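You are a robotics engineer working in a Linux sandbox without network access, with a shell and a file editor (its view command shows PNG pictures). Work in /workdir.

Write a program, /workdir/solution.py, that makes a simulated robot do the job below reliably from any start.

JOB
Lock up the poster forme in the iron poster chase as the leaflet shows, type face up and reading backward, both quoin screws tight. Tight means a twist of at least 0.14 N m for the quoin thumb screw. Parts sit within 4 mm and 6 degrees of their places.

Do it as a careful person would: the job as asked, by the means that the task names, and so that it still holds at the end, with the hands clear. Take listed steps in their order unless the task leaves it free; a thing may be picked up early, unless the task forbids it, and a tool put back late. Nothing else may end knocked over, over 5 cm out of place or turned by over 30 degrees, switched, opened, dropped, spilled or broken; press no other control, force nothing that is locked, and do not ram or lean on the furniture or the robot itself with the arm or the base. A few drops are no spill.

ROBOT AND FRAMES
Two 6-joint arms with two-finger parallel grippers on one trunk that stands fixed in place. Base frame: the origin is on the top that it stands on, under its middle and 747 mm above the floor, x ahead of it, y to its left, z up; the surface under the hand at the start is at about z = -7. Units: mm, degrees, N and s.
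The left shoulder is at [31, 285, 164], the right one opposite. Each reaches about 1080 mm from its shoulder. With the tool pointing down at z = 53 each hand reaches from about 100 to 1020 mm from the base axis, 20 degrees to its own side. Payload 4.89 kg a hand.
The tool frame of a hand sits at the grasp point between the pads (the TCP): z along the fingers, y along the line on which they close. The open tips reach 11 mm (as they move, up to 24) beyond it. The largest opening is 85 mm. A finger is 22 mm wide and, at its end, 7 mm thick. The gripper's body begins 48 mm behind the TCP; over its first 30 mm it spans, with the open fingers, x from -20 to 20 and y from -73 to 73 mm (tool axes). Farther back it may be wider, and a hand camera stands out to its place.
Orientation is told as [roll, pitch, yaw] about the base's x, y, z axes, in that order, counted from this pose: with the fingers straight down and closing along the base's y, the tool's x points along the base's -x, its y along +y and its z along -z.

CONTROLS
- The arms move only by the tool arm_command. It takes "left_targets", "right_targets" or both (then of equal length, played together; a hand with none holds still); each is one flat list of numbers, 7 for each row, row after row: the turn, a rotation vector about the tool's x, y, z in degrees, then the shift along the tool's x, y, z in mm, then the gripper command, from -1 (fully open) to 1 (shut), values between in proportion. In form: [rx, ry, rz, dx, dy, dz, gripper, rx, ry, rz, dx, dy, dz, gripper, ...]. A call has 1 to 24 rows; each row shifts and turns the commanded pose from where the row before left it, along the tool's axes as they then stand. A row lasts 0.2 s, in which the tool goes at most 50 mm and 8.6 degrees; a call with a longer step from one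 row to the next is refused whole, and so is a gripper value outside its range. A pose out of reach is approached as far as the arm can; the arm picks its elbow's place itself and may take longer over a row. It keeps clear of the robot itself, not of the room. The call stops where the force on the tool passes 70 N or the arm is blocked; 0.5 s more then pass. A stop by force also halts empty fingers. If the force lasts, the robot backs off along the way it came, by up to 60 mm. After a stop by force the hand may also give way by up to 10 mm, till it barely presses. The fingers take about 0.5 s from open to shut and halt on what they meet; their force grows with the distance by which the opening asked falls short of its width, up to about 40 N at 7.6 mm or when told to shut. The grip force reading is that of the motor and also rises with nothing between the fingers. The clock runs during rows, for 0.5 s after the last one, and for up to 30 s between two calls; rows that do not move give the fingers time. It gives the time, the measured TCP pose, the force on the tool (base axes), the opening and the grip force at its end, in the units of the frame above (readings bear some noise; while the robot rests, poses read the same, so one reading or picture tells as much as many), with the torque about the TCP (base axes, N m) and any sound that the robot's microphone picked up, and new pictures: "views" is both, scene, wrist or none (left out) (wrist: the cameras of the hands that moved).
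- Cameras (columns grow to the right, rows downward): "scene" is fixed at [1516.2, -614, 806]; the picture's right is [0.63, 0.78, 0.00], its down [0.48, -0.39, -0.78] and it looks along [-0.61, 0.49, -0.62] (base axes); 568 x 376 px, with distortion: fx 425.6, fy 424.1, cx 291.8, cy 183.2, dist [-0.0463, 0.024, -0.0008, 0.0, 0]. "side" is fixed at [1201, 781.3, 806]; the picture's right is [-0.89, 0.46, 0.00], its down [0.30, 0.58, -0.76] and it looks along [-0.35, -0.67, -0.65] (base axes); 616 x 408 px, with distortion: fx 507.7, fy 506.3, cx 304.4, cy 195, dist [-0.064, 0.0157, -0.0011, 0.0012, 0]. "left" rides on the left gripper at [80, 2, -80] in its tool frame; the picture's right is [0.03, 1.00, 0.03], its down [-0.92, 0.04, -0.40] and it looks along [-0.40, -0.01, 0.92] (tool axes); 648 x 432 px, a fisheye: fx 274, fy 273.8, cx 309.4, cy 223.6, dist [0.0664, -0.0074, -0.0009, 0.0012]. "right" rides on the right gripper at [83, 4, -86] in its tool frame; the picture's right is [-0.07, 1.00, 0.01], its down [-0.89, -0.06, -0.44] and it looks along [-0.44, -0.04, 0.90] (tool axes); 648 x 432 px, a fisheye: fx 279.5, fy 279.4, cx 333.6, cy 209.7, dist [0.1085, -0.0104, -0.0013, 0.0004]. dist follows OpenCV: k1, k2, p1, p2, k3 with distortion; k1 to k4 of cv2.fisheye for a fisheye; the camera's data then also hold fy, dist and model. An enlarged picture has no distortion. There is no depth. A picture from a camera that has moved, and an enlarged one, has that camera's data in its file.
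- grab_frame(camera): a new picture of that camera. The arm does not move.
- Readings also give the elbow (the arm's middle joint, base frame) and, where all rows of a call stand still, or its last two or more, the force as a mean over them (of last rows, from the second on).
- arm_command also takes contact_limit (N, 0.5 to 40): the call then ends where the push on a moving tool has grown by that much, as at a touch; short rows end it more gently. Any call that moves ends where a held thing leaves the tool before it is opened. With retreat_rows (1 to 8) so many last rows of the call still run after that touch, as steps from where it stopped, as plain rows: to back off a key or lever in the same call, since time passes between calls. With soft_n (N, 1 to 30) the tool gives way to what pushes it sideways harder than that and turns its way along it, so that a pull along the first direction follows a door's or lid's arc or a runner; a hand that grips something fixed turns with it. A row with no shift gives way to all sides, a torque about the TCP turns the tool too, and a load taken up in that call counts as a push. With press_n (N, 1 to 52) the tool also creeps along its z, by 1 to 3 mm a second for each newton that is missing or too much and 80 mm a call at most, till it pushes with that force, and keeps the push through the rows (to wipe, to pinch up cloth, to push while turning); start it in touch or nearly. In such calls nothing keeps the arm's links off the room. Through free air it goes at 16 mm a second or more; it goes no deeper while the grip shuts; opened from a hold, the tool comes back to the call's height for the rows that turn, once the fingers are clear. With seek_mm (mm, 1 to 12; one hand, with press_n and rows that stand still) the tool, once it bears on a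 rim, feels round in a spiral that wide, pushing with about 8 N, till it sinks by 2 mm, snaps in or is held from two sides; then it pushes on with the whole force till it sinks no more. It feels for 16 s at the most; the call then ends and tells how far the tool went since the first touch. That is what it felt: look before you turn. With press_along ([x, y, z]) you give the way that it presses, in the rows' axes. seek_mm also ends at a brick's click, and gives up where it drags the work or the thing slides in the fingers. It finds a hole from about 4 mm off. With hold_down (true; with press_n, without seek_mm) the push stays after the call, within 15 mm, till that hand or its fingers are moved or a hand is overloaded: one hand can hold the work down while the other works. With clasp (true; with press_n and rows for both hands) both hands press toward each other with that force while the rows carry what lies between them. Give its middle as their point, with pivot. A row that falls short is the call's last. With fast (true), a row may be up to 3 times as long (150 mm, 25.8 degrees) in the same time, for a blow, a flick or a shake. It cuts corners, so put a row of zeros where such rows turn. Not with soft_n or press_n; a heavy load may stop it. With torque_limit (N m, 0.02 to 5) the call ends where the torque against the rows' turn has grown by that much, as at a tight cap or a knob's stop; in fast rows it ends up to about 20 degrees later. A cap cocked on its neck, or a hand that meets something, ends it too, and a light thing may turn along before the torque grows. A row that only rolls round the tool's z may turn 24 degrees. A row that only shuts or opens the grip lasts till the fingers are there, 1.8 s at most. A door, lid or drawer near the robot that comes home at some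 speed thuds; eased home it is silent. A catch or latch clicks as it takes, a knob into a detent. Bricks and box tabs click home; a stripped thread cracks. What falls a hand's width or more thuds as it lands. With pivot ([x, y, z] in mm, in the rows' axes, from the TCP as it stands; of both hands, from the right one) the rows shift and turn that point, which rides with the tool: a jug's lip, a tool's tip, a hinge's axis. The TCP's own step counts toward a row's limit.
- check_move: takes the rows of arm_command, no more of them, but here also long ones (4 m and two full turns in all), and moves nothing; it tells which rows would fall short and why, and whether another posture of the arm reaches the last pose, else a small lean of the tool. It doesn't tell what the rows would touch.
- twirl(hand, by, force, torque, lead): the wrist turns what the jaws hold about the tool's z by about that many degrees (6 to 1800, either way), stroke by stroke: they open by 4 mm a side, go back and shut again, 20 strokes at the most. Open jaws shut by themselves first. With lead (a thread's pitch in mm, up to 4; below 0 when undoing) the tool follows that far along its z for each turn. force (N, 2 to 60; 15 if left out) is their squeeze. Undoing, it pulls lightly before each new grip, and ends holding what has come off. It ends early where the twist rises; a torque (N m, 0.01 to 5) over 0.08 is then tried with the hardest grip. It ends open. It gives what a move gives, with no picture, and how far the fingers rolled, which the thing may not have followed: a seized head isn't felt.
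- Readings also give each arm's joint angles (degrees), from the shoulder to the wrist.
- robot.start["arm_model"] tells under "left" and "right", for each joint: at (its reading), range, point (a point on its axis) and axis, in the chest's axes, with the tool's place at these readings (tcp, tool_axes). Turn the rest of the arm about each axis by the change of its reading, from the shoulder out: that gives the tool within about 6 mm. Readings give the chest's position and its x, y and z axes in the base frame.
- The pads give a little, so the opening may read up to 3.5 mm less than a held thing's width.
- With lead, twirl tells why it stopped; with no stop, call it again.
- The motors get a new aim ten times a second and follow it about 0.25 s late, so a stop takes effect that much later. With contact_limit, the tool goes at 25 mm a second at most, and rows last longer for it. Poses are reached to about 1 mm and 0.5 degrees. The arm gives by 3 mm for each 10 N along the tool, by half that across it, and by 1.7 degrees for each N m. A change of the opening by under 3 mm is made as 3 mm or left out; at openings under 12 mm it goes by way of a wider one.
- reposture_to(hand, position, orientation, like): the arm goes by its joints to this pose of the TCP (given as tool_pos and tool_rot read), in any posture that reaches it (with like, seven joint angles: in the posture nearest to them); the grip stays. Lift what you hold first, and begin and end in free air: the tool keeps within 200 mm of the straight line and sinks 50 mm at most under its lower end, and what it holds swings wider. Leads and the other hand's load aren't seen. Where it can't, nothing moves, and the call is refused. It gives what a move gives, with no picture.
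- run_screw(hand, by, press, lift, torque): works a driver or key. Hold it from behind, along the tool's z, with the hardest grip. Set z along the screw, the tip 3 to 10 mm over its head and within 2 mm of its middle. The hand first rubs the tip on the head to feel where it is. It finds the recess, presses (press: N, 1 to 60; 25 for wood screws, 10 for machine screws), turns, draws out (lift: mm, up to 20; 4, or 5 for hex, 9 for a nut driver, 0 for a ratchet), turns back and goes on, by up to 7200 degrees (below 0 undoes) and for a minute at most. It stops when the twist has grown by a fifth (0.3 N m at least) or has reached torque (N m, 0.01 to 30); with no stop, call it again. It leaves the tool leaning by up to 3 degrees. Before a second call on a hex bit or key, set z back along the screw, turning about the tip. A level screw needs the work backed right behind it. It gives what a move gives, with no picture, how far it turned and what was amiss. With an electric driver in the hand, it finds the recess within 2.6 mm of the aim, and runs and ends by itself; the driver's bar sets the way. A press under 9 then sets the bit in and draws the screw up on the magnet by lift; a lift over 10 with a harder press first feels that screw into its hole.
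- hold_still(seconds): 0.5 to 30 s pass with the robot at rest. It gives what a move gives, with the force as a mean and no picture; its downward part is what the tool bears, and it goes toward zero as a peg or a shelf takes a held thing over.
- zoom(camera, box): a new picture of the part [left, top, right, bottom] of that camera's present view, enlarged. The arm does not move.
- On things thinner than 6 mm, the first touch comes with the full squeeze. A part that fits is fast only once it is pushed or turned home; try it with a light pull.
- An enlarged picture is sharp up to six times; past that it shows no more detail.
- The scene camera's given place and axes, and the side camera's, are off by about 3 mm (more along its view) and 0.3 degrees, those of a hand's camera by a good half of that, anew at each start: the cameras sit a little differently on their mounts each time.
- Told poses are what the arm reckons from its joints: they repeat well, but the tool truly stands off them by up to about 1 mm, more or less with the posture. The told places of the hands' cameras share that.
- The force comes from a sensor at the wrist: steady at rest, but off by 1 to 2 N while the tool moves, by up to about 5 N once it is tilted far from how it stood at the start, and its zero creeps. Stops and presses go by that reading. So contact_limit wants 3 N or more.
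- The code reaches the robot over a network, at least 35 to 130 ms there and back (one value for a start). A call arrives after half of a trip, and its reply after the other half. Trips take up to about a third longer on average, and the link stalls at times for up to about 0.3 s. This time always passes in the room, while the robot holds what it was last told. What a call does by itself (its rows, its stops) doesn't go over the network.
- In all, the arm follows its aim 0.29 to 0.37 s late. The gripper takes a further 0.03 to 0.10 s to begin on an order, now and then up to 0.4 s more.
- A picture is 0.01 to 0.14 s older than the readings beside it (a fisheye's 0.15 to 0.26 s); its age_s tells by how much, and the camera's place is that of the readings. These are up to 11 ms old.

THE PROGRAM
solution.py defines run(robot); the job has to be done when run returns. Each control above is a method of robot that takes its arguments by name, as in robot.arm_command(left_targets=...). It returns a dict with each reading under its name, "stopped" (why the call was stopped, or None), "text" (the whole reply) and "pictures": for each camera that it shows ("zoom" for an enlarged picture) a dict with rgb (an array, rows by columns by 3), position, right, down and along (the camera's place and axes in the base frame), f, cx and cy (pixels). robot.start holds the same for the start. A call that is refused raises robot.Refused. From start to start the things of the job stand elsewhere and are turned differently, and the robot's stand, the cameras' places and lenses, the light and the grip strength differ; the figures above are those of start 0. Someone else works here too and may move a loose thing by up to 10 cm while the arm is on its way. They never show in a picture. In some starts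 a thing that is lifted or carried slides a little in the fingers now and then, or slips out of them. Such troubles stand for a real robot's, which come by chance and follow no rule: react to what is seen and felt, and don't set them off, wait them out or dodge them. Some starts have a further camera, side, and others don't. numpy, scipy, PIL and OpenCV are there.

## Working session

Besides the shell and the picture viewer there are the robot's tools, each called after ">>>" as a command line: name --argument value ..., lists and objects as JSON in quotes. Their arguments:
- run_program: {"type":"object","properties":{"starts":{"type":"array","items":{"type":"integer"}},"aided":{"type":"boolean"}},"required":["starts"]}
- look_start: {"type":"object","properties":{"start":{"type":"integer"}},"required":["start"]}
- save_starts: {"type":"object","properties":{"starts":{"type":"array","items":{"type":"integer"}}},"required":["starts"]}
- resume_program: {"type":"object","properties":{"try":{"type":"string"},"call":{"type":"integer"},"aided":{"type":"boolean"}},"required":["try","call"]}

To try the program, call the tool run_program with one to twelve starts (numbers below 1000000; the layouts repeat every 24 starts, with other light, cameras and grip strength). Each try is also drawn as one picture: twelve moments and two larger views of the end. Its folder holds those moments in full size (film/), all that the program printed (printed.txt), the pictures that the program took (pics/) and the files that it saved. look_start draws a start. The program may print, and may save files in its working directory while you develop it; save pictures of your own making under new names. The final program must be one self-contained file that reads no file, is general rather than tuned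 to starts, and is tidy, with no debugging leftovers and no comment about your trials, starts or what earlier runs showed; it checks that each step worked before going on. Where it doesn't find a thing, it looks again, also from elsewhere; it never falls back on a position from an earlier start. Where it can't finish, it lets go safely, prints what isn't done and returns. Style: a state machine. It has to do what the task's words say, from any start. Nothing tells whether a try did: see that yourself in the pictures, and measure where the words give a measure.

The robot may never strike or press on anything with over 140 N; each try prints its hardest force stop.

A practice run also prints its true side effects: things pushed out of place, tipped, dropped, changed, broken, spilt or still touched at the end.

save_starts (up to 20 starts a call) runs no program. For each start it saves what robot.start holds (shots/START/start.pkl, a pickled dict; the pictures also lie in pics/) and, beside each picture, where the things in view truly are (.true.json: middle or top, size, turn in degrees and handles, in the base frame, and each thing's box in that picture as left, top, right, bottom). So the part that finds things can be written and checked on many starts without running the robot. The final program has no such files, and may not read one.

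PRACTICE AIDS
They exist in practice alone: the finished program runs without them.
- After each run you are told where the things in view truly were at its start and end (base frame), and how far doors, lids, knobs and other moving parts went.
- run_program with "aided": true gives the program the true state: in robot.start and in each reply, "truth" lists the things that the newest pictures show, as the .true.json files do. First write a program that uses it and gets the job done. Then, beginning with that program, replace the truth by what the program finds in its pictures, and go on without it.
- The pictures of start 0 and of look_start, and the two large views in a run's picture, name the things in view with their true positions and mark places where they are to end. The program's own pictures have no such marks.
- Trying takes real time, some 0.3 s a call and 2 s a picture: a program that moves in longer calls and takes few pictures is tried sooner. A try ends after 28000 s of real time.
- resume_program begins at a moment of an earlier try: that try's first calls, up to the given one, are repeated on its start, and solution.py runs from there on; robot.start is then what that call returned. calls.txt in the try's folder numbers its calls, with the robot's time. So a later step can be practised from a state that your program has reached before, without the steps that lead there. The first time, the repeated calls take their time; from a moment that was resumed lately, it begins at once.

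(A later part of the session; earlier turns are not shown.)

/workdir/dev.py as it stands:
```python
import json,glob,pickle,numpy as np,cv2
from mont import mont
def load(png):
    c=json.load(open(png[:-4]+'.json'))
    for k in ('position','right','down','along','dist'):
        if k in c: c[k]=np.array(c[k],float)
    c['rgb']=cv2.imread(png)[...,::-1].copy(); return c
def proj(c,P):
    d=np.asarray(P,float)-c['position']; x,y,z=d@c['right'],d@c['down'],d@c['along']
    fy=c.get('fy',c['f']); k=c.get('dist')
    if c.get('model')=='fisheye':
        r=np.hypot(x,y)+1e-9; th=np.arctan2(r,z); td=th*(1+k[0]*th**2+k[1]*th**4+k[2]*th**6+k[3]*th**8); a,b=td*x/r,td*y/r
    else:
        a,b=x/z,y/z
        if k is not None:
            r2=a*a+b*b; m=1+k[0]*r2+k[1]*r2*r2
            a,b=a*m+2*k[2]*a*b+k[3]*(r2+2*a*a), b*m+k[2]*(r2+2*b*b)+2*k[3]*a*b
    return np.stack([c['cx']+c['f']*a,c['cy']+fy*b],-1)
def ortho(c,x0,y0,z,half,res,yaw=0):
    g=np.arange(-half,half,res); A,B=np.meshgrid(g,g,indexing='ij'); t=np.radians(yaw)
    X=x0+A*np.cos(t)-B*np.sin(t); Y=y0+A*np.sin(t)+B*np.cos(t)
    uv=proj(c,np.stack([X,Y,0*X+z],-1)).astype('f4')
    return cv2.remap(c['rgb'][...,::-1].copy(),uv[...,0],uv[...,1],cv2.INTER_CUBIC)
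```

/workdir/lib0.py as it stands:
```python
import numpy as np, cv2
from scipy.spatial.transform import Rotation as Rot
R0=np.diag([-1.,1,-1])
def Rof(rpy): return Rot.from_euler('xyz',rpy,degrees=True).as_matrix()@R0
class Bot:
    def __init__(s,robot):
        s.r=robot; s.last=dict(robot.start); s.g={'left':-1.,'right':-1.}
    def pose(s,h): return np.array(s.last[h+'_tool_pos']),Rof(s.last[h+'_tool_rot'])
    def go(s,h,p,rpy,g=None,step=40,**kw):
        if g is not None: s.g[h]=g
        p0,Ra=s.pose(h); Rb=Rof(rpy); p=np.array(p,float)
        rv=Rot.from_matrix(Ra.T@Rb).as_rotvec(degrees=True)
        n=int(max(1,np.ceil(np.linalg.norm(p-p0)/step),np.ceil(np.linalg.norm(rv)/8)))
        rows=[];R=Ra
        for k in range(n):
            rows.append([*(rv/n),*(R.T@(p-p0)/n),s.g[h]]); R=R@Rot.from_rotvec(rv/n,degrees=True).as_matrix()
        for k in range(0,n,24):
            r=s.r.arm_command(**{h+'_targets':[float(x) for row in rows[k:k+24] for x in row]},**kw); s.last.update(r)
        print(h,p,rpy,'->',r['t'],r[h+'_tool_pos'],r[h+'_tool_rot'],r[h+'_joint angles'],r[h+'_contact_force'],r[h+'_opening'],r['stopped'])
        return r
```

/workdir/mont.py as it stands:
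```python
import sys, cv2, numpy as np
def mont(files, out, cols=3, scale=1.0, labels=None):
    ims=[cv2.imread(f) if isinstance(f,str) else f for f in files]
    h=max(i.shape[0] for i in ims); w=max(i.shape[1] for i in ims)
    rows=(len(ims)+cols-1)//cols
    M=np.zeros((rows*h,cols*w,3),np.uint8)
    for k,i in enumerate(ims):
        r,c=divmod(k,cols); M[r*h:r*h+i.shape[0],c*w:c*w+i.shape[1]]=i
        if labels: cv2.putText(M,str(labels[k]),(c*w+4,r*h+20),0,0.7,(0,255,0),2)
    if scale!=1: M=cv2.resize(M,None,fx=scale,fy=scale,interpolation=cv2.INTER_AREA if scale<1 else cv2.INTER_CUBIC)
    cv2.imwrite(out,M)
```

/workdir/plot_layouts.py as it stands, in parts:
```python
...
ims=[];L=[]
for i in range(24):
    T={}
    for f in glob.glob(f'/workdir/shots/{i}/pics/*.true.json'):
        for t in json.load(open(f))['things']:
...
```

View /workdir/v/a.png

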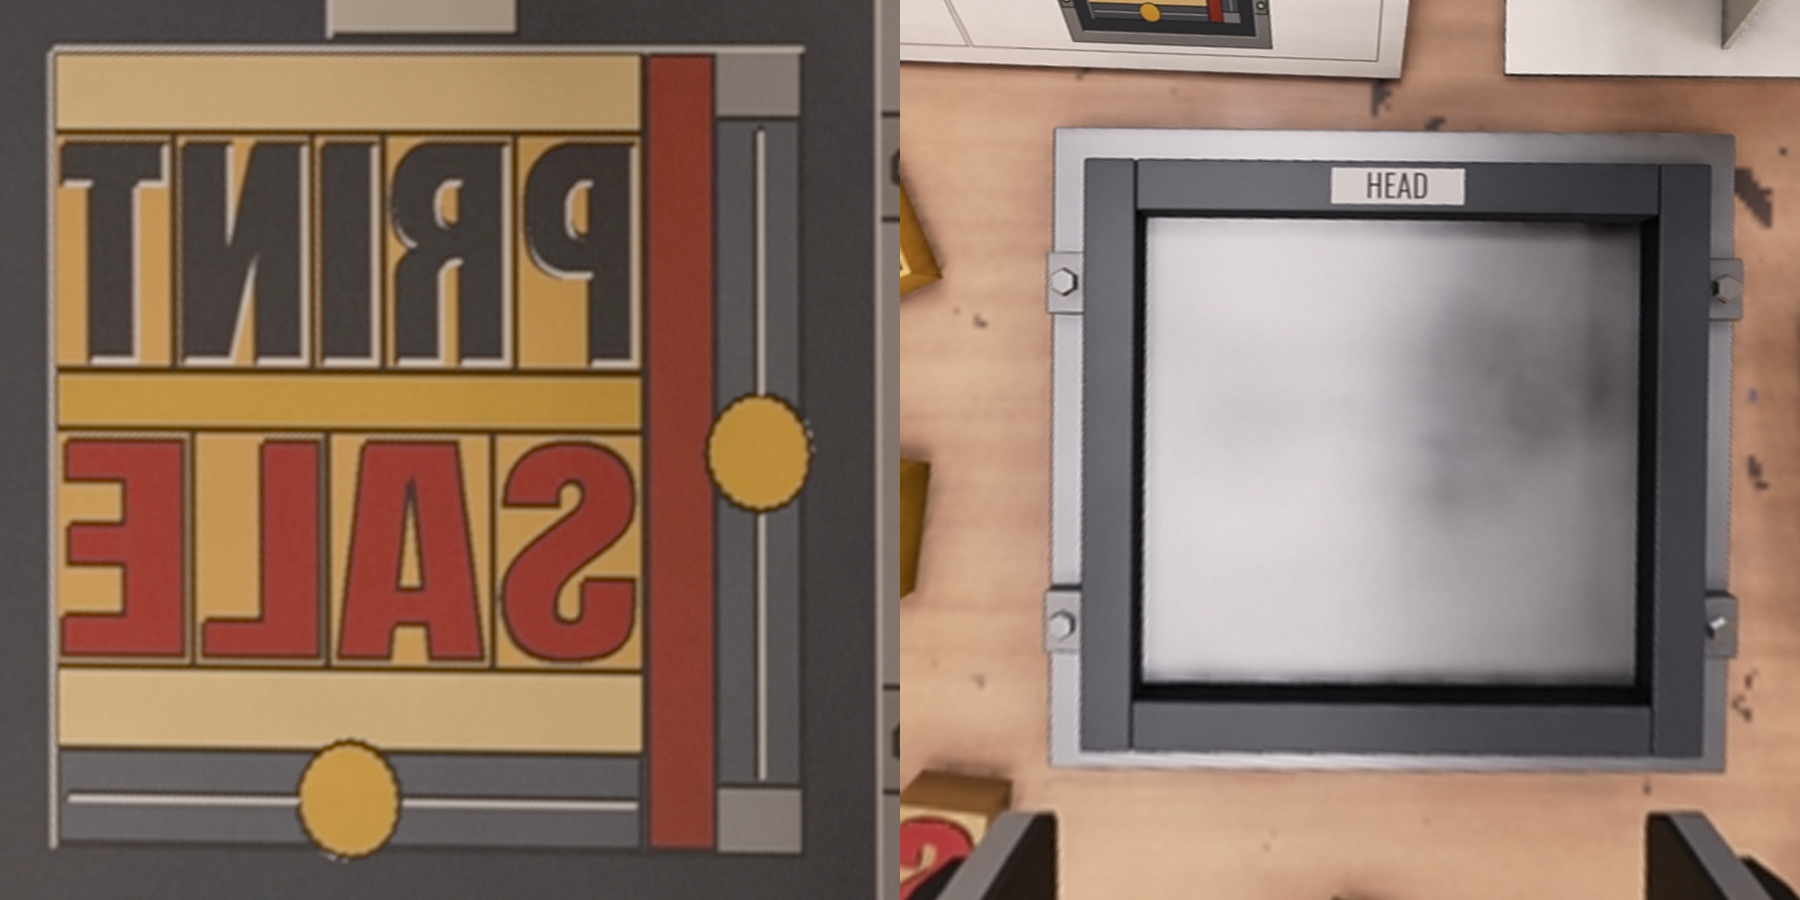

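```bash
cd /workdir; cat >> dev.py <<'E'
def ray(c,uv):
    uv=np.asarray(uv,float).reshape(-1,1,2)
    K=np.array([[c['f'],0,c['cx']],[0,c.get('fy',c['f']),c['cy']],[0,0,1.]])
    if c.get('model')=='fisheye': n=cv2.fisheye.undistortPoints(uv,K,c['dist'][:4])
    else: n=cv2.undistortPoints(uv,K,c.get('dist'))
    n=n.reshape(-1,2); d=n[:,:1]*c['right']+n[:,1:]*c['down']+c['along']
    return d/np.linalg.norm(d,axis=1,keepdims=True)
def onz(c,uv,z):
    d=ray(c,uv); return c['position']+d*((z-c['position'][2])/d[:,2:])
def tri(*obs):
    A=np.zeros((3,3));b=np.zeros(3)
    for c,uv in obs:
        d=ray(c,uv)[0];M=np.eye(3)-np.outer(d,d);A+=M;b+=M@c['position']
    return np.linalg.solve(A,b)
np.set_printoptions(precision=1,suppress=True,linewidth=200)
E
python3 - <<'E'
from dev import *
a=cv2.imread('shots/5/pics/000_scene.png')[40:260,60:340]; b=cv2.imread('shots/5/pics/000_side.png')[20:280,240:560]
mont([cv2.resize(a,None,fx=3,fy=3,interpolation=2),cv2.resize(b,None,fx=3,fy=3,interpolation=2)],'v/a.png',2)
E
```

```text
(no output)
```

View /workdir/v/a.png

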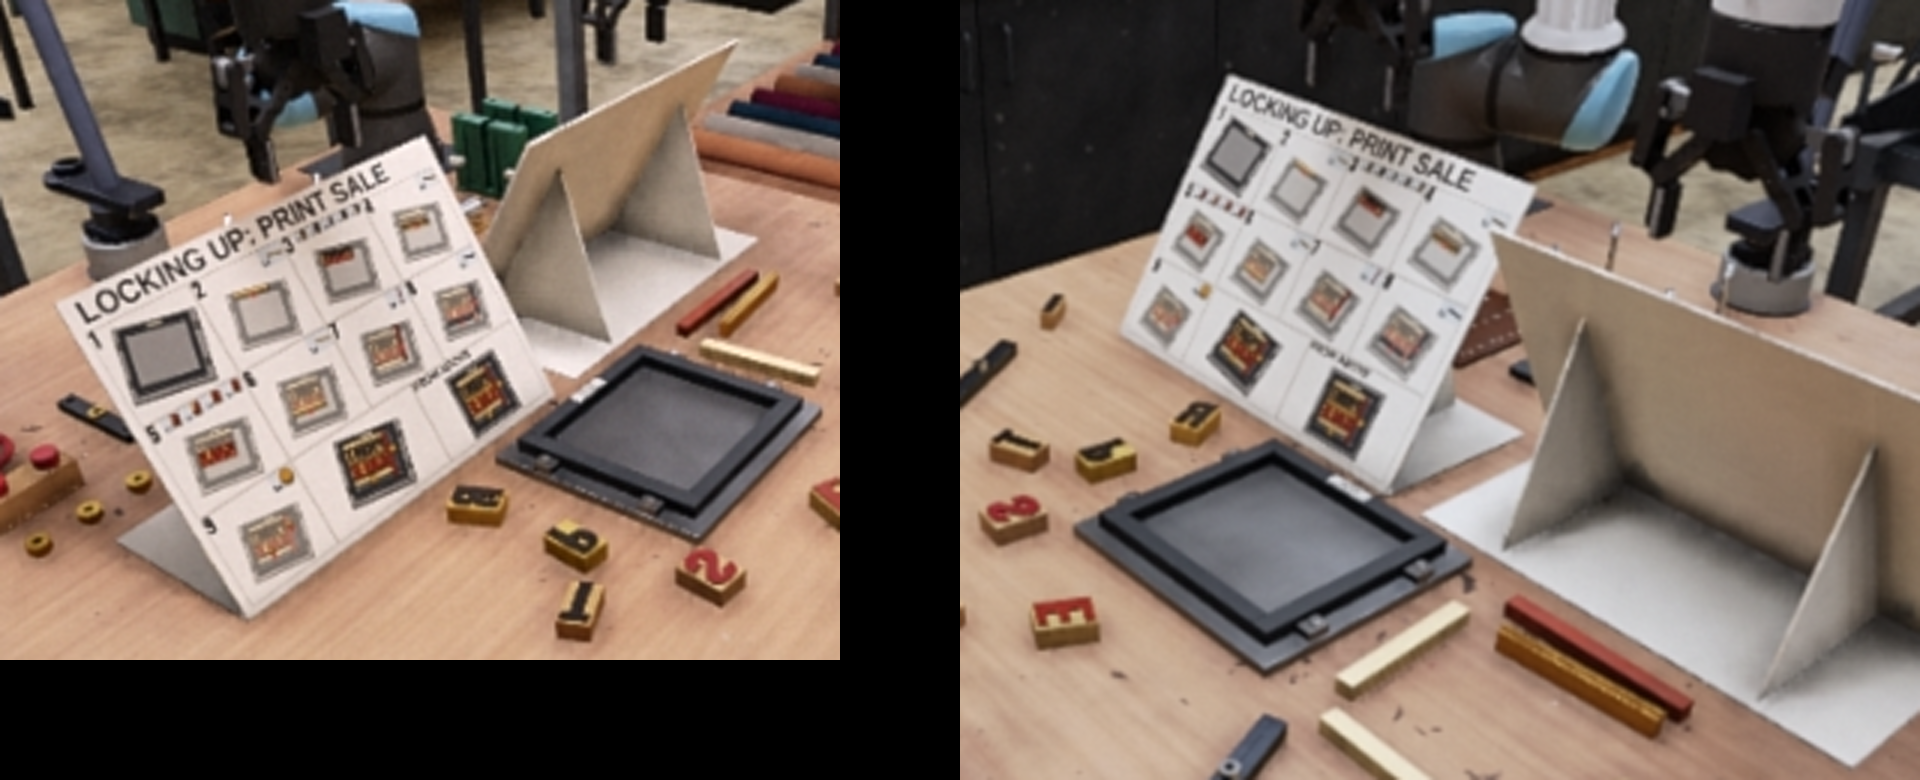

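>>> save_starts --starts '[39,43,33,29,24,57,53,63,67]'

```text
start 39: the simulator could not run this start; take another
shots/43: start.pkl, pics/000_scene.true.json, pics/000_right.true.json, pics/000_left.true.json, pics/000_side.true.json
shots/33: start.pkl, pics/000_scene.true.json, pics/000_right.true.json, pics/000_left.true.json, pics/000_side.true.json
shots/29: start.pkl, pics/000_scene.true.json, pics/000_right.true.json, pics/000_left.true.json, pics/000_side.true.json
shots/24: start.pkl, pics/000_scene.true.json, pics/000_right.true.json, pics/000_left.true.json, pics/000_side.true.json
shots/57: start.pkl, pics/000_scene.true.json, pics/000_right.true.json, pics/000_left.true.json, pics/000_side.true.json
shots/53: start.pkl, pics/000_scene.true.json, pics/000_right.true.json, pics/000_left.true.json, pics/000_side.true.json
shots/63: start.pkl, pics/000_scene.true.json, pics/000_right.true.json, pics/000_left.true.json, pics/000_side.true.json
shots/67: start.pkl, pics/000_scene.true.json, pics/000_right.true.json, pics/000_left.true.json, pics/000_side.true.json
```

```bash
cd /workdir; python3 - <<'E'
from dev import *
a=load('shots/5/pics/000_scene.png'); b=load('shots/5/pics/000_side.png')
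A=lambda u,v:(u/3+60-.33,v/3+40-.33); B=lambda u,v:((u-960)/3+240-.33,v/3+20-.33)
print('c1 top',tri((a,A(56,303)),(b,B(1228,73))),tri((a,A(422,136)),(b,B(1537,187))))
print('c1 bot',tri((a,A(248,617)),(b,B(1120,333))),tri((a,A(555,397)),(b,B(1390,492))),onz(a,A(117,540),-2),onz(b,B(1522,434),-2))
print('c2 top',tri((a,A(527,148)),(b,B(1492,230))),'base',tri((a,A(572,376)),(b,B(1423,514))),tri((a,A(757,238)),(b,B(1853,765))))
z=tri((a,A(527,148)),(b,B(1492,230)))[2]; print(onz(a,A(738,40),z))
E
sed -i 's/for i in range(24):/import sys\nfor i in map(int,sys.argv[1:]):/' plot_layouts.py; python3 plot_layouts.py 5 29 53 9 33 57 0 24 43 67 63
```

```text
c1 top [ 497.3 -363.8  253.5] [502.6  31.9 250.7]
c1 bot [ 634.9 -366.4    6.1] [644.4  29.6   4. ] [[ 446.4 -356.7   -2. ]] [[462.5  29.5  -2. ]]
c2 top [602.1  67.1 247.3] base [640.5  68.    3.3] [641.4 465.3   2.1]
[[596.7 478.6 247.3]]
5 [793, 694, 606, 903, 823, 913, 1055, 832, 1004, 851, 773, 680, 648, 954, 745, 843]
29 [793, 694, 606, 903, 823, 913, 1055, 832, 1004, 851, 773, 680, 648, 954, 745, 843]
53 [793, 694, 606, 903, 823, 913, 1055, 832, 1004, 851, 773, 680, 648, 954, 745, 843]
9 [339, 145, 258, 450, 223, 279, 344, 328, 420, 915, 597, 765, 838, 821, 144, 751]
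33 [339, 145, 258, 450, 223, 279, 344, 328, 420, 915, 597, 765, 838, 821, 144, 751]
57 [339, 145, 258, 450, 223, 279, 344, 328, 420, 915, 597, 765, 838, 821, 144, 751]
0 [1005, 1029, 1019, 737, 762, 679, 822, 697, 858, 815, 669, 891, 762, 698, 735, 598]
24 [1005, 1029, 1019, 737, 762, 679, 822, 697, 858, 815, 669, 891, 762, 698, 735, 598]
43 [795, 914, 992, 625, 639, 646, 711, 734, 586, 963, 978, 719, 816, 824, 882, 678]
67 [795, 914, 992, 625, 639, 646, 711, 734, 586, 963, 978, 719, 816, 824, 882, 678]
63 [815, 612, 644, 666, 824, 605, 923, 861, 785, 968, 706, 795, 605, 792, 738, 561]
```

View /workdir/v/a.png

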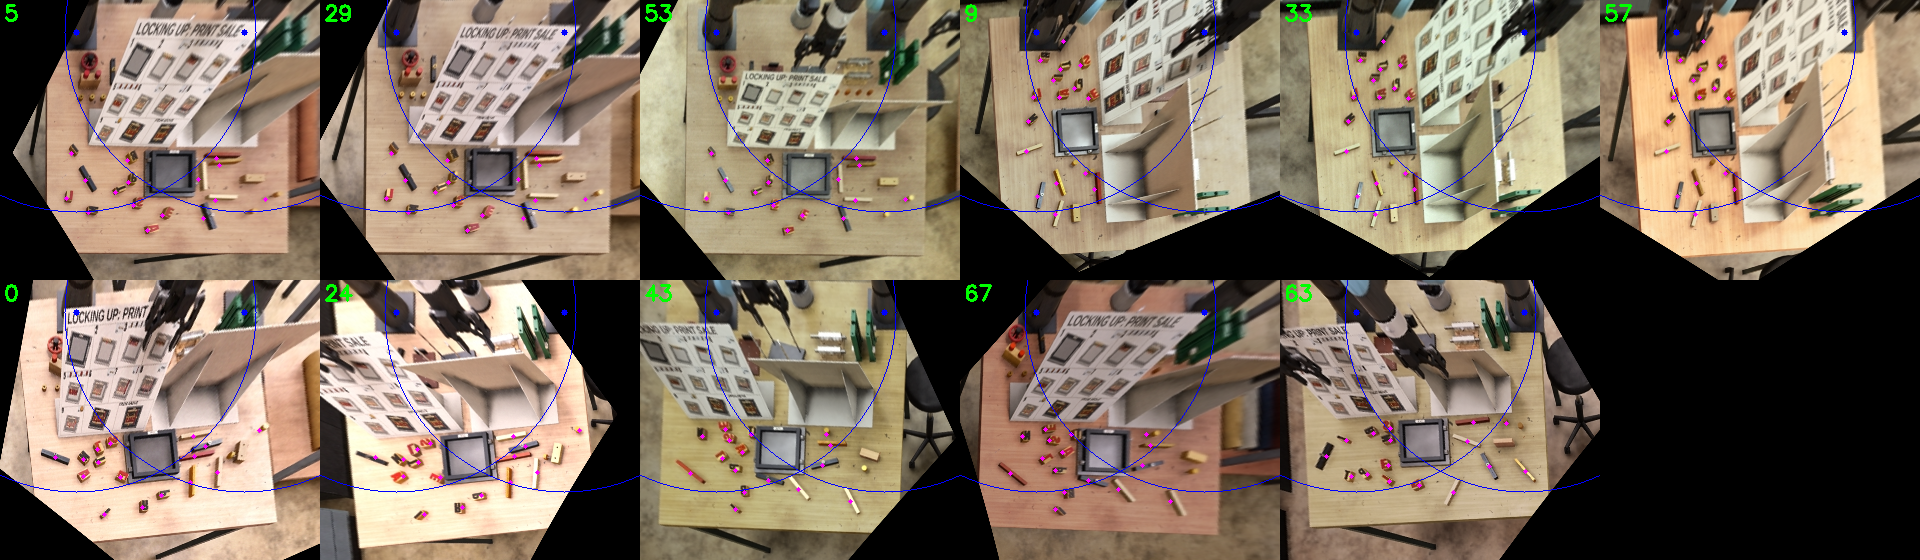

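```bash
cd /workdir; cat lib0.py > solution.py; cat >> solution.py <<'E'
def run(robot):
    b=Bot(robot)
    b.go('right',[500,-200,320],[0,0,0],g=1)
    r=b.go('right',[500,-200,245],[0,0,0],step=4,contact_limit=3,views='both'); print(r['text'][-300:])
    b.go('right',[500,-200,320],[0,0,0])
    b.go('left',[600,256,320],[0,0,0],g=1)
    r=b.go('left',[600,256,245],[0,0,0],step=4,contact_limit=3,views='both')
    b.go('left',[600,256,320],[0,0,0])
    b.go('right',[760,-250,320],[0,0,0])
    for p in ([760,-260],[780,10],[780,-81]):
        b.go('right',p+[70],[0,0,0])
        b.go('right',p+[10],[0,0,0],step=3,contact_limit=4)
        r=robot.hold_still(seconds=0.5); print('   ',r['right_tool_pos'],r['right_contact_force'])
        b.go('right',p+[70],[0,0,0])
E
```

```text
(no output)
```

>>> run_program --starts '[5]' --aided true

```text
start 5: the program ran to its end; ended at 37 s after 19 calls; force stops 0; side effects: none; picture: runs/009_start5/film.png
truly, at the start (base frame, mm): poster letter p middle [810.0, -160.0, 10.0], turned -97.0 degrees; poster letter r middle [704.0, -161.0, 10.0], turned 113.0 degrees; poster letter i middle [666.0, -444.0, 10.0], turned -52.0 degrees; poster letter n middle [961.0, -356.0, 10.0], turned 173.0 degrees; poster letter t middle [860.0, -223.0, 10.0], turned -159.0 degrees; poster letter s middle [927.0, -132.0, 10.0], turned -97.0 degrees; poster letter a middle [1054.0, -65.0, 10.0], turned 14.0 degrees; poster letter l middle [891.0, -469.0, 10.0], turned 83.0 degrees; poster letter e middle [977.0, 10.0, 10.0], turned -116.0 degrees; beech furniture stick middle [900.0, 278.0, 6.0], turned 88.0 degrees; beech furniture stick middle [798.0, 190.0, 6.0], turned 3.0 degrees; brass rule middle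 [729.0, 295.0, 10.0], turned 93.0 degrees; red side stick middle [694.0, 284.0, 6.0], turned 89.0 degrees; steel quoin middle [992.0, 215.0, 10.0], turned -160.0 degrees; steel quoin middle [804.0, -375.0, 10.0], turned 30.0 degrees; quoin thumb screw middle [896.0, 529.0, 11.0], turned -56.0 degrees
truly, at the end (base frame, mm): poster letter p middle [810.0, -160.0, 10.0], turned -97.0 degrees; poster letter r middle [704.0, -161.0, 10.0], turned 113.0 degrees; poster letter i middle [666.0, -444.0, 10.0], turned -52.0 degrees; poster letter n middle [961.0, -356.0, 10.0], turned 173.0 degrees; poster letter t middle [860.0, -223.0, 10.0], turned -159.0 degrees; poster letter s middle [927.0, -132.0, 10.0], turned -97.0 degrees; poster letter a middle [1054.0, -65.0, 10.0], turned 14.0 degrees; poster letter l middle [891.0, -469.0, 10.0], turned 83.0 degrees; poster letter e middle [977.0, 10.0, 10.0], turned -116.0 degrees; beech furniture stick middle [900.0, 278.0, 6.0], turned 88.0 degrees; beech furniture stick middle [798.0, 190.0, 6.0], turned 3.0 degrees; brass rule middle [729.0, 295.0, 10.0], turned 93.0 degrees; red side stick middle [694.0, 284.0, 6.0], turned 89.0 degrees; steel quoin middle [992.0, 215.0, 10.0], turned -160.0 degrees; steel quoin middle [804.0, -375.0, 10.0], turned 30.0 degrees; quoin thumb screw middle [896.0, 529.0, 11.0], turned -56.0 degrees
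5 [599.8, 256.1, 273.7] [0.0, -0.1, 0.0] [3.1, 8.3, 0.0, 91.8, 100.3, 90.0, 3.1] [-0.1, -0.5, 0.9] 0.0 stopped in row 14 (left hand): the force on the tool changed by as much as was asked; the commanded pose now lies on the row's line, as far along as the tool got
left [600. 256. 320.] [0, 0, 0] -> 11.8 [599.8, 256.3, 319.4] [0.0, -0.1, 0.0] [3.1, 7.6, 0.0, 85.9, 93.6, 90.0, 3.1] [0.4, -0.2, -0.3] 0.0 None
right [ 760. -250.  320.] [0, 0, 0] -> 14.0 [759.8, -250.2, 319.7] [0.0, 0.1, 0.0] [2.9, 30.7, 0.0, 54.5, 85.1, 90.0, 2.8] [-0.6, -0.2, -0.8] 0.0 None
right [ 760. -260.   70.] [0, 0, 0] -> 16.2 [760.7, -259.9, 70.0] [0.0, 0.1, 0.0] [2.1, 38.0, 0.0, 80.5, 118.4, 90.0, 2.1] [-0.4, -0.8, -0.2] 0.0 None
right [ 760. -260.   10.] [0, 0, 0] -> 20.8 [760.4, -259.7, 22.1] [0.0, 0.0, 0.0] [2.1, 41.3, 0.0, 82.6, 123.9, 90.0, 2.1] [0.3, -0.6, 1.1] 0.0 stopped in row 19 (right hand): the force on the tool changed by as much as was asked; the commanded pose now lies on the row's line, as far along as the tool got
    [760.3, -259.7, 22.1] [0.0, -0.8, 0.0]
right [ 760. -260.   70.] [0, 0, 0] -> 23.1 [759.5, -260.1, 69.7] [0.0, 0.0, 0.0] [2.1, 37.9, 0.0, 80.8, 118.6, 90.0, 2.1] [0.4, -0.4, -0.4] 0.0 None
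right [780.  10.  70.] [0, 0, 0] -> 25.4 [779.8, 9.9, 70.5] [-0.1, 0.0, 0.0] [21.7, 54.9, 0.0, 49.2, 104.0, 90.1, 21.6] [-0.3, 0.0, -0.9] 0.0 None
right [780.  10.  10.] [0, 0, 0] -> 29.0 [780.2, 9.8, 33.6] [0.0, 0.0, 0.0] [21.6, 56.7, 0.0, 51.4, 108.1, 90.0, 21.6] [-0.1, 0.0, 0.9] 0.0 stopped in row 15 (right hand): the force on the tool changed by as much as was asked; the commanded pose now lies on the row's line, as far along as the tool got
    [780.2, 9.8, 33.6] [-0.2, -0.2, 0.6]
right [780.  10.  70.] [0, 0, 0] -> 31.2 [780.0, 10.0, 70.1] [0.0, 0.0, 0.0] [21.6, 54.9, 0.0, 49.3, 104.2, 90.0, 21.6] [-0.4, -0.5, -0.3] 0.0 None
right [780. -81.  70.] [0, 0, 0] -> 32.6 [780.1, -80.6, 69.7] [0.1, 0.0, 0.0] [15.5, 48.2, 0.0, 62.1, 110.3, 89.9, 15.5] [-0.1, -0.1, -1.1] 0.0 None
right [780. -81.  10.] [0, 0, 0] -> 35.2 [780.8, -82.8, 47.5] [-0.3, 0.0, -0.1] [15.4, 49.4, 0.0, 63.1, 112.5, 90.3, 15.6] [1.1, -4.9, -2.4] 0.0 stopped in row 10 (right hand): the force on the tool changed by as much as was asked; the commanded pose now lies on the row's line, as far along as the tool got
    [780.3, -80.9, 49.2] [0.1, -0.7, -0.8]
right [780. -81.  70.] [0, 0, 0] -> 37.4 [779.3, -79.5, 71.3] [0.0, 0.0, 0.0] [15.6, 48.1, 0.0, 62.0, 110.1, 90.0, 15.6] [-0.6, -0.7, -0.5] 0.0 None
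```

```bash
cd /workdir; cat runs/*_start5/printed.txt | tail -40 | cut -c1-330
```

```text
right [ 670. -180.  200.] [0, -20, -150] -> 15.9 [669.8, -180.7, 199.7] [-0.3, -19.9, -149.8] [11.8, 34.7, 0.0, 63.2, 78.8, 95.8, 162.7] [-0.8, -0.6, -0.6] 85.3 None
[143, 285, 283, 425] 814.9 724.9 -204.4
[33, 251, 173, 391] 323.0 692.5 -44.8
[248, 292, 388, 432] 964.4 318.9 -265.6
right [ 560. -200.  380.] [0, 0, 0] -> 1.4 [560.0, -200.1, 380.3] [0.1, 0.0, 0.0] [9.5, 5.3, 0.0, 79.6, 84.9, 89.9, 9.5] [-0.5, 0.0, -1.3] 85.3 None
right [ 800. -200.  380.] [0, 0, 0] -> 3.6 [800.3, -200.7, 379.3] [0.0, 0.0, 0.0] [6.5, 45.2, 0.0, 20.9, 66.1, 90.0, 6.5] [-0.6, -0.9, 0.0] 85.3 None
right [ 800. -200.  300.] [0, 0, -150] -> 8.3 [800.5, -200.6, 300.3] [0.0, -0.2, -149.9] [6.5, 39.9, 0.0, 42.4, 82.2, 90.1, 156.5] [-1.2, -0.4, -0.1] 85.3 None
right [635. -85. 140.] [0, -35, -150] -> 10.5 [635.1, -84.9, 139.7] [0.4, -34.7, -150.1] [20.7, 48.9, 0.0, 48.2, 62.8, 95.7, 172.4] [-1.0, -1.0, -1.0] 85.3 None
[197, 72, 387, 262] 867.4 414.9 494.3
[142, 17, 442, 317] 465.3 391.3 446.8
right [ 635. -210.  140.] [0, -35, -150] -> 12.4 [634.2, -209.9, 139.3] [-0.5, -35.1, -149.7] [11.5, 40.1, 0.0, 64.1, 70.4, 100.1, 164.5] [-1.3, -1.0, -0.6] 85.3 None
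[200, 71, 390, 261] 868.0 403.9 497.6
right [605. -85. 220.] [0, -35, -150] -> 14.2 [605.7, -84.4, 219.8] [0.6, -34.8, -150.2] [21.5, 43.5, 0.0, 46.1, 55.1, 95.3, 173.2] [-1.0, -1.7, -1.0] 85.3 None
[168, 71, 338, 241] 929.7 573.9 553.7
[294, 109, 464, 279] 974.1 80.8 406.7
right [ 575. -160.  290.] [0, -35, -150] -> 16.0 [574.9, -160.5, 289.9] [-0.3, -35.2, -150.3] [16.5, 32.7, 0.0, 53.9, 52.2, 97.3, 169.1] [-0.9, -0.7, -0.4] 85.3 None
[192, 79, 382, 269] 871.6 432.9 470.2
right [ 500. -200.  320.] [0, 0, 0] -> 1.2 [500.1, -199.6, 320.0] [0.2, -0.1, 0.0] [10.7, -2.4, 0.0, 96.3, 94.0, 89.9, 10.7] [0.5, -0.1, -1.2] 0.0 None
right [ 500. -200.  245.] [0, 0, 0] -> 4.7 [500.2, -199.7, 273.8] [0.0, 0.0, 0.0] [10.8, -1.5, 0.0, 102.3, 100.7, 90.0, 10.7] [-0.1, -0.5, 0.9] 0.0 stopped in row 14 (right hand): the force on the tool changed by as much as was asked; the commanded pose now lies on the row's line, as far along as the tool got
about the tool's z of: [160.0, -180.0]
chest position: [-0.0, 0.0, 163.9]
chest axes: [[1.0, 0.0, 0.0], [0.0, 1.0, 0.0], [0.0, 0.0, 1.0]]
stopped in row 14 (right hand): the force on the tool changed by as much as was asked; the commanded pose now lies on the row's line, as far along as the tool got
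right [ 500. -200.  320.] [0, 0, 0] -> 6.0 [499.3, -200.1, 319.7] [0.0, 0.0, 0.0] [10.7, -2.5, 0.0, 96.5, 94.0, 90.0, 10.7] [-0.3, -0.5, -1.0] 0.0 None
left [600. 256. 320.] [0, 0, 0] -> 7.0 [599.9, 256.3, 319.9] [0.0, -0.1, 0.0] [3.1, 7.6, 0.0, 85.8, 93.5, 90.0, 3.1] [0.3, -0.1, 0.2] 0.0 None
left [600. 256. 245.] [0, 0, 0] -> 10.5 [599.8, 256.1, 273.7] [0.0, -0.1, 0.0] [3.1, 8.3, 0.0, 91.8, 100.3, 90.0, 3.1] [-0.1, -0.5, 0.9] 0.0 stopped in row 14 (left hand): the force on the tool changed by as much as was asked; the commanded pose now lies on the row's line, as far along as the tool got
left [600. 256. 320.] [0, 0, 0] -> 11.8 [599.8, 256.3, 319.4] [0.0, -0.1, 0.0] [3.1, 7.6, 0.0, 85.9, 93.6, 90.0, 3.1] [0.4, -0.2, -0.3] 0.0 None
right [ 760. -250.  320.] [0, 0, 0] -> 14.0 [759.8, -250.2, 319.7] [0.0, 0.1, 0.0] [2.9, 30.7, 0.0, 54.5, 85.1, 90.0, 2.8] [-0.6, -0.2, -0.8] 0.0 None
right [ 760. -260.   70.] [0, 0, 0] -> 16.2 [760.7, -259.9, 70.0] [0.0, 0.1, 0.0] [2.1, 38.0, 0.0, 80.5, 118.4, 90.0, 2.1] [-0.4, -0.8, -0.2] 0.0 None
right [ 760. -260.   10.] [0, 0, 0] -> 20.8 [760.4, -259.7, 22.1] [0.0, 0.0, 0.0] [2.1, 41.3, 0.0, 82.6, 123.9, 90.0, 2.1] [0.3, -0.6, 1.1] 0.0 stopped in row 19 (right hand): the force on the tool changed by as much as was asked; the commanded pose now lies on the row's line, as far along as the tool got
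    [760.3, -259.7, 22.1] [0.0, -0.8, 0.0]
right [ 760. -260.   70.] [0, 0, 0] -> 23.1 [759.5, -260.1, 69.7] [0.0, 0.0, 0.0] [2.1, 37.9, 0.0, 80.8, 118.6, 90.0, 2.1] [0.4, -0.4, -0.4] 0.0 None
right [780.  10.  70.] [0, 0, 0] -> 25.4 [779.8, 9.9, 70.5] [-0.1, 0.0, 0.0] [21.7, 54.9, 0.0, 49.2, 104.0, 90.1, 21.6] [-0.3, 0.0, -0.9] 0.0 None
right [780.  10.  10.] [0, 0, 0] -> 29.0 [780.2, 9.8, 33.6] [0.0, 0.0, 0.0] [21.6, 56.7, 0.0, 51.4, 108.1, 90.0, 21.6] [-0.1, 0.0, 0.9] 0.0 stopped in row 15 (right hand): the force on the tool changed by as much as was asked; the commanded pose now lies on the row's line, as far along as the tool got
    [780.2, 9.8, 33.6] [-0.2, -0.2, 0.6]
right [780.  10.  70.] [0, 0, 0] -> 31.2 [780.0, 10.0, 70.1] [0.0, 0.0, 0.0] [21.6, 54.9, 0.0, 49.3, 104.2, 90.0, 21.6] [-0.4, -0.5, -0.3] 0.0 None
right [780. -81.  70.] [0, 0, 0] -> 32.6 [780.1, -80.6, 69.7] [0.1, 0.0, 0.0] [15.5, 48.2, 0.0, 62.1, 110.3, 89.9, 15.5] [-0.1, -0.1, -1.1] 0.0 None
right [780. -81.  10.] [0, 0, 0] -> 35.2 [780.8, -82.8, 47.5] [-0.3, 0.0, -0.1] [15.4, 49.4, 0.0, 63.1, 112.5, 90.3, 15.6] [1.1, -4.9, -2.4] 0.0 stopped in row 10 (right hand): the force on the tool changed by as much as was asked; the commanded pose now lies on the row's line, as far along as the tool got
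    [780.3, -80.9, 49.2] [0.1, -0.7, -0.8]
right [780. -81.  70.] [0, 0, 0] -> 37.4 [779.3, -79.5, 71.3] [0.0, 0.0, 0.0] [15.6, 48.1, 0.0, 62.0, 110.1, 90.0, 15.6] [-0.6, -0.7, -0.5] 0.0 None
```

```bash
cd /workdir; sed -i "s/r\['stopped'\])/(r['stopped'] or '')[:110])/" lib0.py; cat lib0.py > solution.py; cat >> solution.py <<'E'
def run(robot):
    b=Bot(robot)
    b.go('right',[540,-200,320],[0,0,0],g=1)
    b.go('right',[540,-200,262],[0,0,0])
    r=b.go('right',[505,-200,262],[0,0,0],step=2,contact_limit=10)
    b.go('right',[560,-200,320],[0,0,0])
    b.go('left',[600,256,320],[0,0,0],g=1)
    b.go('left',[800,350,300],[0,0,0])
    b.go('left',[1000,350,150],[0,-15,0])
    for z in range(140,30,-6):
        r=b.go('left',[1020,350,z],[0,-15,0],step=2); print('     ',r['left_elbow'])
        if r['stopped'] or abs(r['left_tool_pos'][2]-z)>2: break
    print(r['text'][-400:])
    robot.grab_frame(camera='side')
    b.go('left',[1000,350,150],[0,-15,0])
E
```

```text
(no output)
```

>>> run_program --starts '[5]' --aided true

```text
start 5: the program ran to its end; ended at 44 s after 26 calls; force stops 0; side effects: none; picture: runs/010_start5/film.png
truly, at the start (base frame, mm): poster letter p middle [810.0, -160.0, 10.0], turned -97.0 degrees; poster letter r middle [704.0, -161.0, 10.0], turned 113.0 degrees; poster letter i middle [666.0, -444.0, 10.0], turned -52.0 degrees; poster letter n middle [961.0, -356.0, 10.0], turned 173.0 degrees; poster letter t middle [860.0, -223.0, 10.0], turned -159.0 degrees; poster letter s middle [927.0, -132.0, 10.0], turned -97.0 degrees; poster letter a middle [1054.0, -65.0, 10.0], turned 14.0 degrees; poster letter l middle [891.0, -469.0, 10.0], turned 83.0 degrees; poster letter e middle [977.0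, 10.0, 10.0], turned -116.0 degrees; beech furniture stick middle [900.0, 278.0, 6.0], turned 88.0 degrees; beech furniture stick middle [798.0, 190.0, 6.0], turned 3.0 degrees; brass rule middle [729.0, 295.0, 10.0], turned 93.0 degrees; red side stick middle [694.0, 284.0, 6.0], turned 89.0 degrees; steel quoin middle [992.0, 215.0, 10.0], turned -160.0 degrees; steel quoin middle [804.0, -375.0, 10.0], turned 30.0 degrees; quoin thumb screw middle [896.0, 529.0, 11.0], turned -56.0 degrees
truly, at the end (base frame, mm): poster letter p middle [810.0, -160.0, 10.0], turned -97.0 degrees; poster letter r middle [704.0, -161.0, 10.0], turned 113.0 degrees; poster letter i middle [666.0, -444.0, 10.0], turned -52.0 degrees; poster letter n middle [961.0, -356.0, 10.0], turned 173.0 degrees; poster letter t middle [860.0, -223.0, 10.0], turned -159.0 degrees; poster letter s middle [927.0, -132.0, 10.0], turned -97.0 degrees; poster letter a middle [1054.0, -65.0, 10.0], turned 14.0 degrees; poster letter l middle [891.0, -469.0, 10.0], turned 83.0 degrees; poster letter e middle [977.0, 10.0, 10.0], turned -116.0 degrees; beech furniture stick middle [900.0, 278.0, 6.0], turned 88.0 degrees; beech furniture stick middle [798.0, 190.0, 6.0], turned 3.0 degrees; brass rule middle [729.0, 295.0, 10.0], turned 93.0 degrees; red side stick middle [694.0, 284.0, 6.0], turned 89.0 degrees; steel quoin middle [992.0, 215.0, 10.0], turned -160.0 degrees; steel quoin middle [804.0, -375.0, 10.0], turned 30.0 degrees; quoin thumb screw middle [896.0, 529.0, 11.0], turned -56.0 degrees
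0, -15, 0] -> 26.4 [1020.2, 350.5, 103.6] [0.1, -15.3, 0.0] [-4.1, 70.4, 0.0, 19.0, 104.7, 89.0, -4.0] [0.8, -1.2, 0.3] 0.0 
      [459.9, 442.0, 306.9]
left [1020.  350.   98.] [0, -15, 0] -> 27.8 [1019.1, 349.9, 98.1] [-0.2, -14.9, 0.1] [-4.1, 70.7, 0.0, 19.1, 104.6, 88.8, -4.0] [-0.1, -1.1, 0.3] 0.0 
      [461.0, 441.8, 305.0]
left [1020.  350.   92.] [0, -15, 0] -> 29.4 [1020.4, 349.8, 91.9] [-0.2, -14.9, 0.0] [-4.1, 71.2, 0.0, 19.0, 105.0, 88.8, -3.9] [0.6, -0.8, 0.4] 0.0 
      [462.0, 441.9, 301.0]
left [1020.  350.   86.] [0, -15, 0] -> 30.8 [1020.5, 350.0, 86.2] [0.6, -15.1, -0.1] [-3.9, 71.1, 0.0, 20.1, 106.2, 89.5, -3.9] [0.7, -1.8, 0.4] 0.0 
      [461.9, 440.9, 302.0]
left [1020.  350.   80.] [0, -15, 0] -> 32.5 [1020.5, 350.1, 80.3] [-0.1, -14.8, 0.0] [-4.1, 71.3, 0.0, 20.4, 106.5, 88.9, -3.9] [0.9, -1.3, -0.2] 0.0 
      [461.9, 442.1, 300.0]
left [1020.  350.   74.] [0, -15, 0] -> 34.1 [1019.7, 350.0, 73.4] [-0.1, -14.9, 0.0] [-4.1, 71.2, 0.0, 21.7, 107.7, 88.9, -3.9] [0.5, -1.3, 0.1] 0.0 
      [462.1, 441.9, 301.0]
left [1020.  350.   68.] [0, -15, 0] -> 35.5 [1019.4, 349.8, 68.3] [0.2, -15.3, 0.0] [-4.1, 70.7, 0.0, 23.5, 109.5, 89.1, -3.9] [0.1, -1.6, -0.1] 0.0 
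      [461.1, 441.0, 304.1]
left [1020.  350.   62.] [0, -15, 0] -> 37.2 [1020.5, 350.4, 62.2] [-0.1, -14.9, 0.0] [-4.1, 71.6, 0.0, 22.4, 108.9, 88.9, -4.0] [0.3, -0.4, -0.5] 0.0 
      [462.9, 442.0, 298.3]
left [1020.  350.   56.] [0, -15, 0] -> 38.8 [1020.3, 350.4, 57.6] [-0.1, -14.9, 0.0] [-4.1, 71.6, 0.0, 23.2, 109.7, 88.9, -4.0] [0.8, -0.7, -0.2] 0.0 
      [462.9, 442.0, 298.3]
left [1020.  350.   50.] [0, -15, 0] -> 40.4 [1019.6, 349.7, 50.5] [0.0, -15.3, 0.1] [-4.1, 71.3, 0.0, 25.0, 111.6, 88.9, -3.9] [0.9, -1.0, -0.3] 0.0 
      [462.0, 442.0, 299.8]
left [1020.  350.   44.] [0, -15, 0] -> 42.0 [1020.7, 350.0, 47.0] [0.0, -15.5, 0.1] [-4.1, 71.6, 0.0, 25.1, 112.1, 88.9, -3.9] [0.5, -0.7, 1.0] 0.0 
      [463.1, 442.1, 297.9]
2]
right_moment: [0.09, -0.16, -0.01]
right_opening: 0.0
right_finger_force: 34.0
right_joint angles: [9.5, 5.2, 0.0, 88.6, 93.6, 89.9, 9.5]
right_elbow: [97.0, -407.1, 587.0]
left joints allow a turn about the tool's z of: [170.0, -180.0]
the left forearm leant on something, up to 30 N
chest position: [-0.1, 0.0, 163.9]
chest axes: [[1.0, 0.0, 0.0006], [0.0, 1.0, 0.0004], [-0.0006, -0.0004, 1.0]]
left [1000.  350.  150.] [0, -15, 0] -> 43.7 [1000.3, 350.0, 144.3] [-0.3, -14.7, 0.1] [-4.3, 64.2, 0.0, 25.1, 104.0, 88.7, -4.0] [0.8, -0.8, -0.5] 0.0
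```

```bash
cd /workdir; head -8 runs/010_start5/printed.txt | cut -c1-280; ls runs/010_start5/pics | tail -2; python3 -c "
from mont import *
import glob
mont([sorted(glob.glob('runs/010_start5/pics/*side.png'))[-1]],'v/a.png',1,1.6)"
```

```text
right [ 540. -200.  320.] [0, 0, 0] -> 1.2 [540.1, -199.9, 320.6] [0.2, 0.0, 0.0] [9.8, 2.6, 0.0, 91.2, 93.9, 89.8, 9.8] [0.1, -0.3, -0.8] 0.0 
right [ 540. -200.  262.] [0, 0, 0] -> 2.4 [540.0, -200.4, 261.3] [0.1, 0.0, 0.0] [9.8, 3.8, 0.0, 98.7, 102.4, 89.9, 9.8] [0.4, -0.3, -0.5] 0.0 
right [ 505. -200.  262.] [0, 0, 0] -> 6.9 [506.0, -200.3, 261.6] [-0.4, 0.0, 0.0] [10.8, -0.4, 0.0, 103.0, 102.4, 90.4, 10.8] [0.4, -0.6, -0.2] 0.0 
right [ 560. -200.  320.] [0, 0, 0] -> 8.1 [559.5, -200.1, 319.5] [0.0, 0.2, 0.0] [9.5, 5.2, 0.0, 88.5, 93.5, 89.9, 9.5] [-1.2, -0.7, -0.3] 0.0 
left [600. 256. 320.] [0, 0, 0] -> 9.8 [599.8, 256.3, 319.8] [0.0, -0.1, 0.0] [3.1, 7.6, 0.0, 85.9, 93.6, 90.0, 3.1] [0.6, -1.0, -0.4] 0.0 
left [800. 350. 300.] [0, 0, 0] -> 11.8 [799.9, 349.5, 299.7] [-0.1, 0.2, 0.0] [-5.0, 34.5, 0.0, 51.3, 85.6, 89.9, -5.0] [-0.3, -0.3, 0.6] 0.0 
left [1000.  350.  150.] [0, -15, 0] -> 14.1 [1000.8, 350.0, 150.5] [0.3, -14.9, -0.1] [-4.1, 64.1, 0.0, 24.6, 103.6, 89.2, -4.1] [1.2, -0.8, 0.2] 0.0 
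left [1020.  350.  140.] [0, -15, 0] -> 17.1 [1019.1, 350.3, 139.8] [-0.2, -15.3, 0.0] [-4.2, 71.0, 0.0, 12.4, 98.7, 88.7, -4.0] [-0.1, -1.5, -0.2] 0.0 
031_side.json
031_side.png
```

View /workdir/v/a.png

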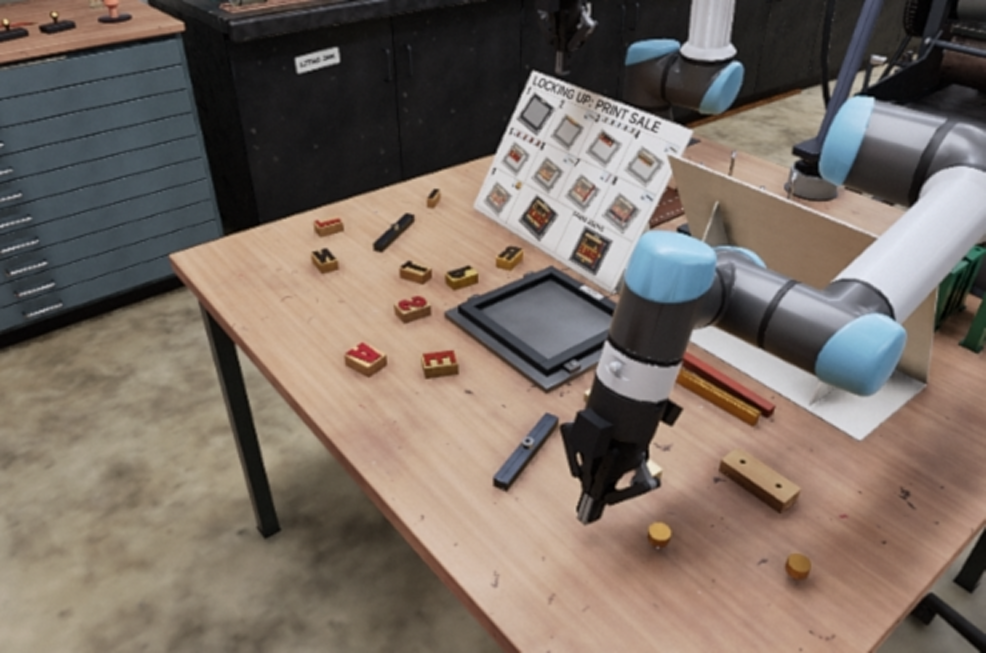

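```bash
cd /workdir; cat > kin0.py <<'E'
import numpy as np
# mirrored so that the arm is the right one: offset to +lateral
def ik(side,p,z,flip=1):
    """p (N,3) tcp, z (N,3) tool axis -> shoulder, elbow, w1, w2, w3, ok"""
    m=np.array([1,-side,1.]); p=p*m; z=z*m   # side=+1 left, -1 right
    base=np.array([60,-420,164.])
    w3=p-242*z; d=w3-base; rho=np.hypot(d[:,0],d[:,1])
    ok=rho>134.5
    q1=np.arctan2(d[:,1],d[:,0])-np.arcsin(np.clip(134/rho,-1,1))
    er=np.stack([np.cos(q1),np.sin(q1),0*q1],1); el=np.stack([-np.sin(q1),np.cos(q1),0*q1],1)
    a=np.cross(z,el)*flip; a/=np.linalg.norm(a,axis=1,keepdims=True)
    w2=w3-100*a; w1=w2-127*el
    r=((w1-base)*er).sum(1); h=w1[:,2]-164; D=np.hypot(r,h)
    c=(D*D-425**2-392**2)/(2*425*392); ok&=c<np.cos(np.radians(8)); q4=np.arccos(np.clip(c,-1,1))
    q2=np.arctan2(r,h)-np.arctan2(392*np.sin(q4),425+392*np.cos(q4))
    e=base+7*el+425*(np.sin(q2)[:,None]*er+np.cos(q2)[:,None]*[0,0,1])
    return [x*m for x in (base+138*el,e+131*el,e,w1,w2,w3)],ok
def rect_d(P,o,u,v):
    d=P-o; lu,lv=np.linalg.norm(u),np.linalg.norm(v); u=u/lu; v=v/lv
    a=np.clip(d@u,0,lu); b=np.clip(d@v,0,lv)
    return np.linalg.norm(d-a[...,None]*u-b[...,None]*v,axis=-1)
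CARDS=[(np.array([635,-366,0.]),np.array([8,398,0.]),np.array([-141,3,250.])),(np.array([460,67,0.]),np.array([0,400,0.]),np.array([141,0,250.]))]
def clear(side,p,z,flip=1,cards=CARDS):
    (s,e0,e,w1,w2,w3),ok=ik(side,p,z,flip); best=np.full(len(p),1e3)
    for a,b,r,n in ((s,e0,50,12),(e0,e,58,5),(e,w1,35,30),(w1,w2,42,5),(w2,w3,42,4),(w3,p-50*z,42,6)):
        P=a[:,None]+(b-a)[:,None]*np.linspace(0,1,n)[:,None]
        for c in cards: best=np.minimum(best,rect_d(P,*c).min(1)-r)
    return np.where(ok,best,-99)
E
python3 - <<'E'
from kin0 import *
from dev import *
X,Y=np.meshgrid(np.arange(600,1200,10.),np.arange(-700,700,10.),indexing='ij'); P=np.stack([X,Y,0*X],-1).reshape(-1,3)
def reach(maxtilt,ext,z0,flips=(1,)):
    best=np.full(len(P),-99.)
    for t in np.radians(np.arange(0,maxtilt+1,10)):
        for az in np.radians(np.arange(-120,121,15) if t else [0]):
            z=np.array([np.sin(t)*np.cos(az),np.sin(t)*np.sin(az),-np.cos(t)])
            for side in (1,-1):
              for f in flips:
                k=best<8
                best[k]=np.maximum(best[k],clear(side,P[k]+[0,0,z0]-ext*z,np.tile(z,(k.sum(),1)),f))
    return (best>=8).reshape(X.shape)
im=np.zeros(X.shape+(3,),'u1')
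im[reach(60,150,5)]=(90,40,40); im[reach(60,22,10,(1,-1))]=(0,60,160); im[reach(60,22,10)]=(0,120,160); im[reach(40,12,8)]=(0,160,0); im[reach(0,12,8)]=(160,160,160)
im=cv2.resize(im,None,fx=10,fy=10,interpolation=0)
for i in list(range(24))+[43,63]:
    T={}
    for f in glob.glob(f'/workdir/shots/{i}/pics/*.true.json'):
        for t in json.load(open(f))['things']: T[(t['name'],tuple(t['centre']))]=t
    if i==9: continue
    for t in T.values():
        x,y,_=t['centre']
        if x<880: continue
        c=(y+705,x-595); col=(255,255,0) if 'screw' in t['name'] else (255,255,255)
        cv2.polylines(im,[np.int32(cv2.boxPoints((c,(t['size'][1],t['size'][0]),-t['yaw'])))],True,col,1); cv2.putText(im,str(i),(int(c[0])-8,int(c[1])+4),0,.4,col,1)
cv2.imwrite('v/a.png',im[200:])
E
```

```text
(no output)
```

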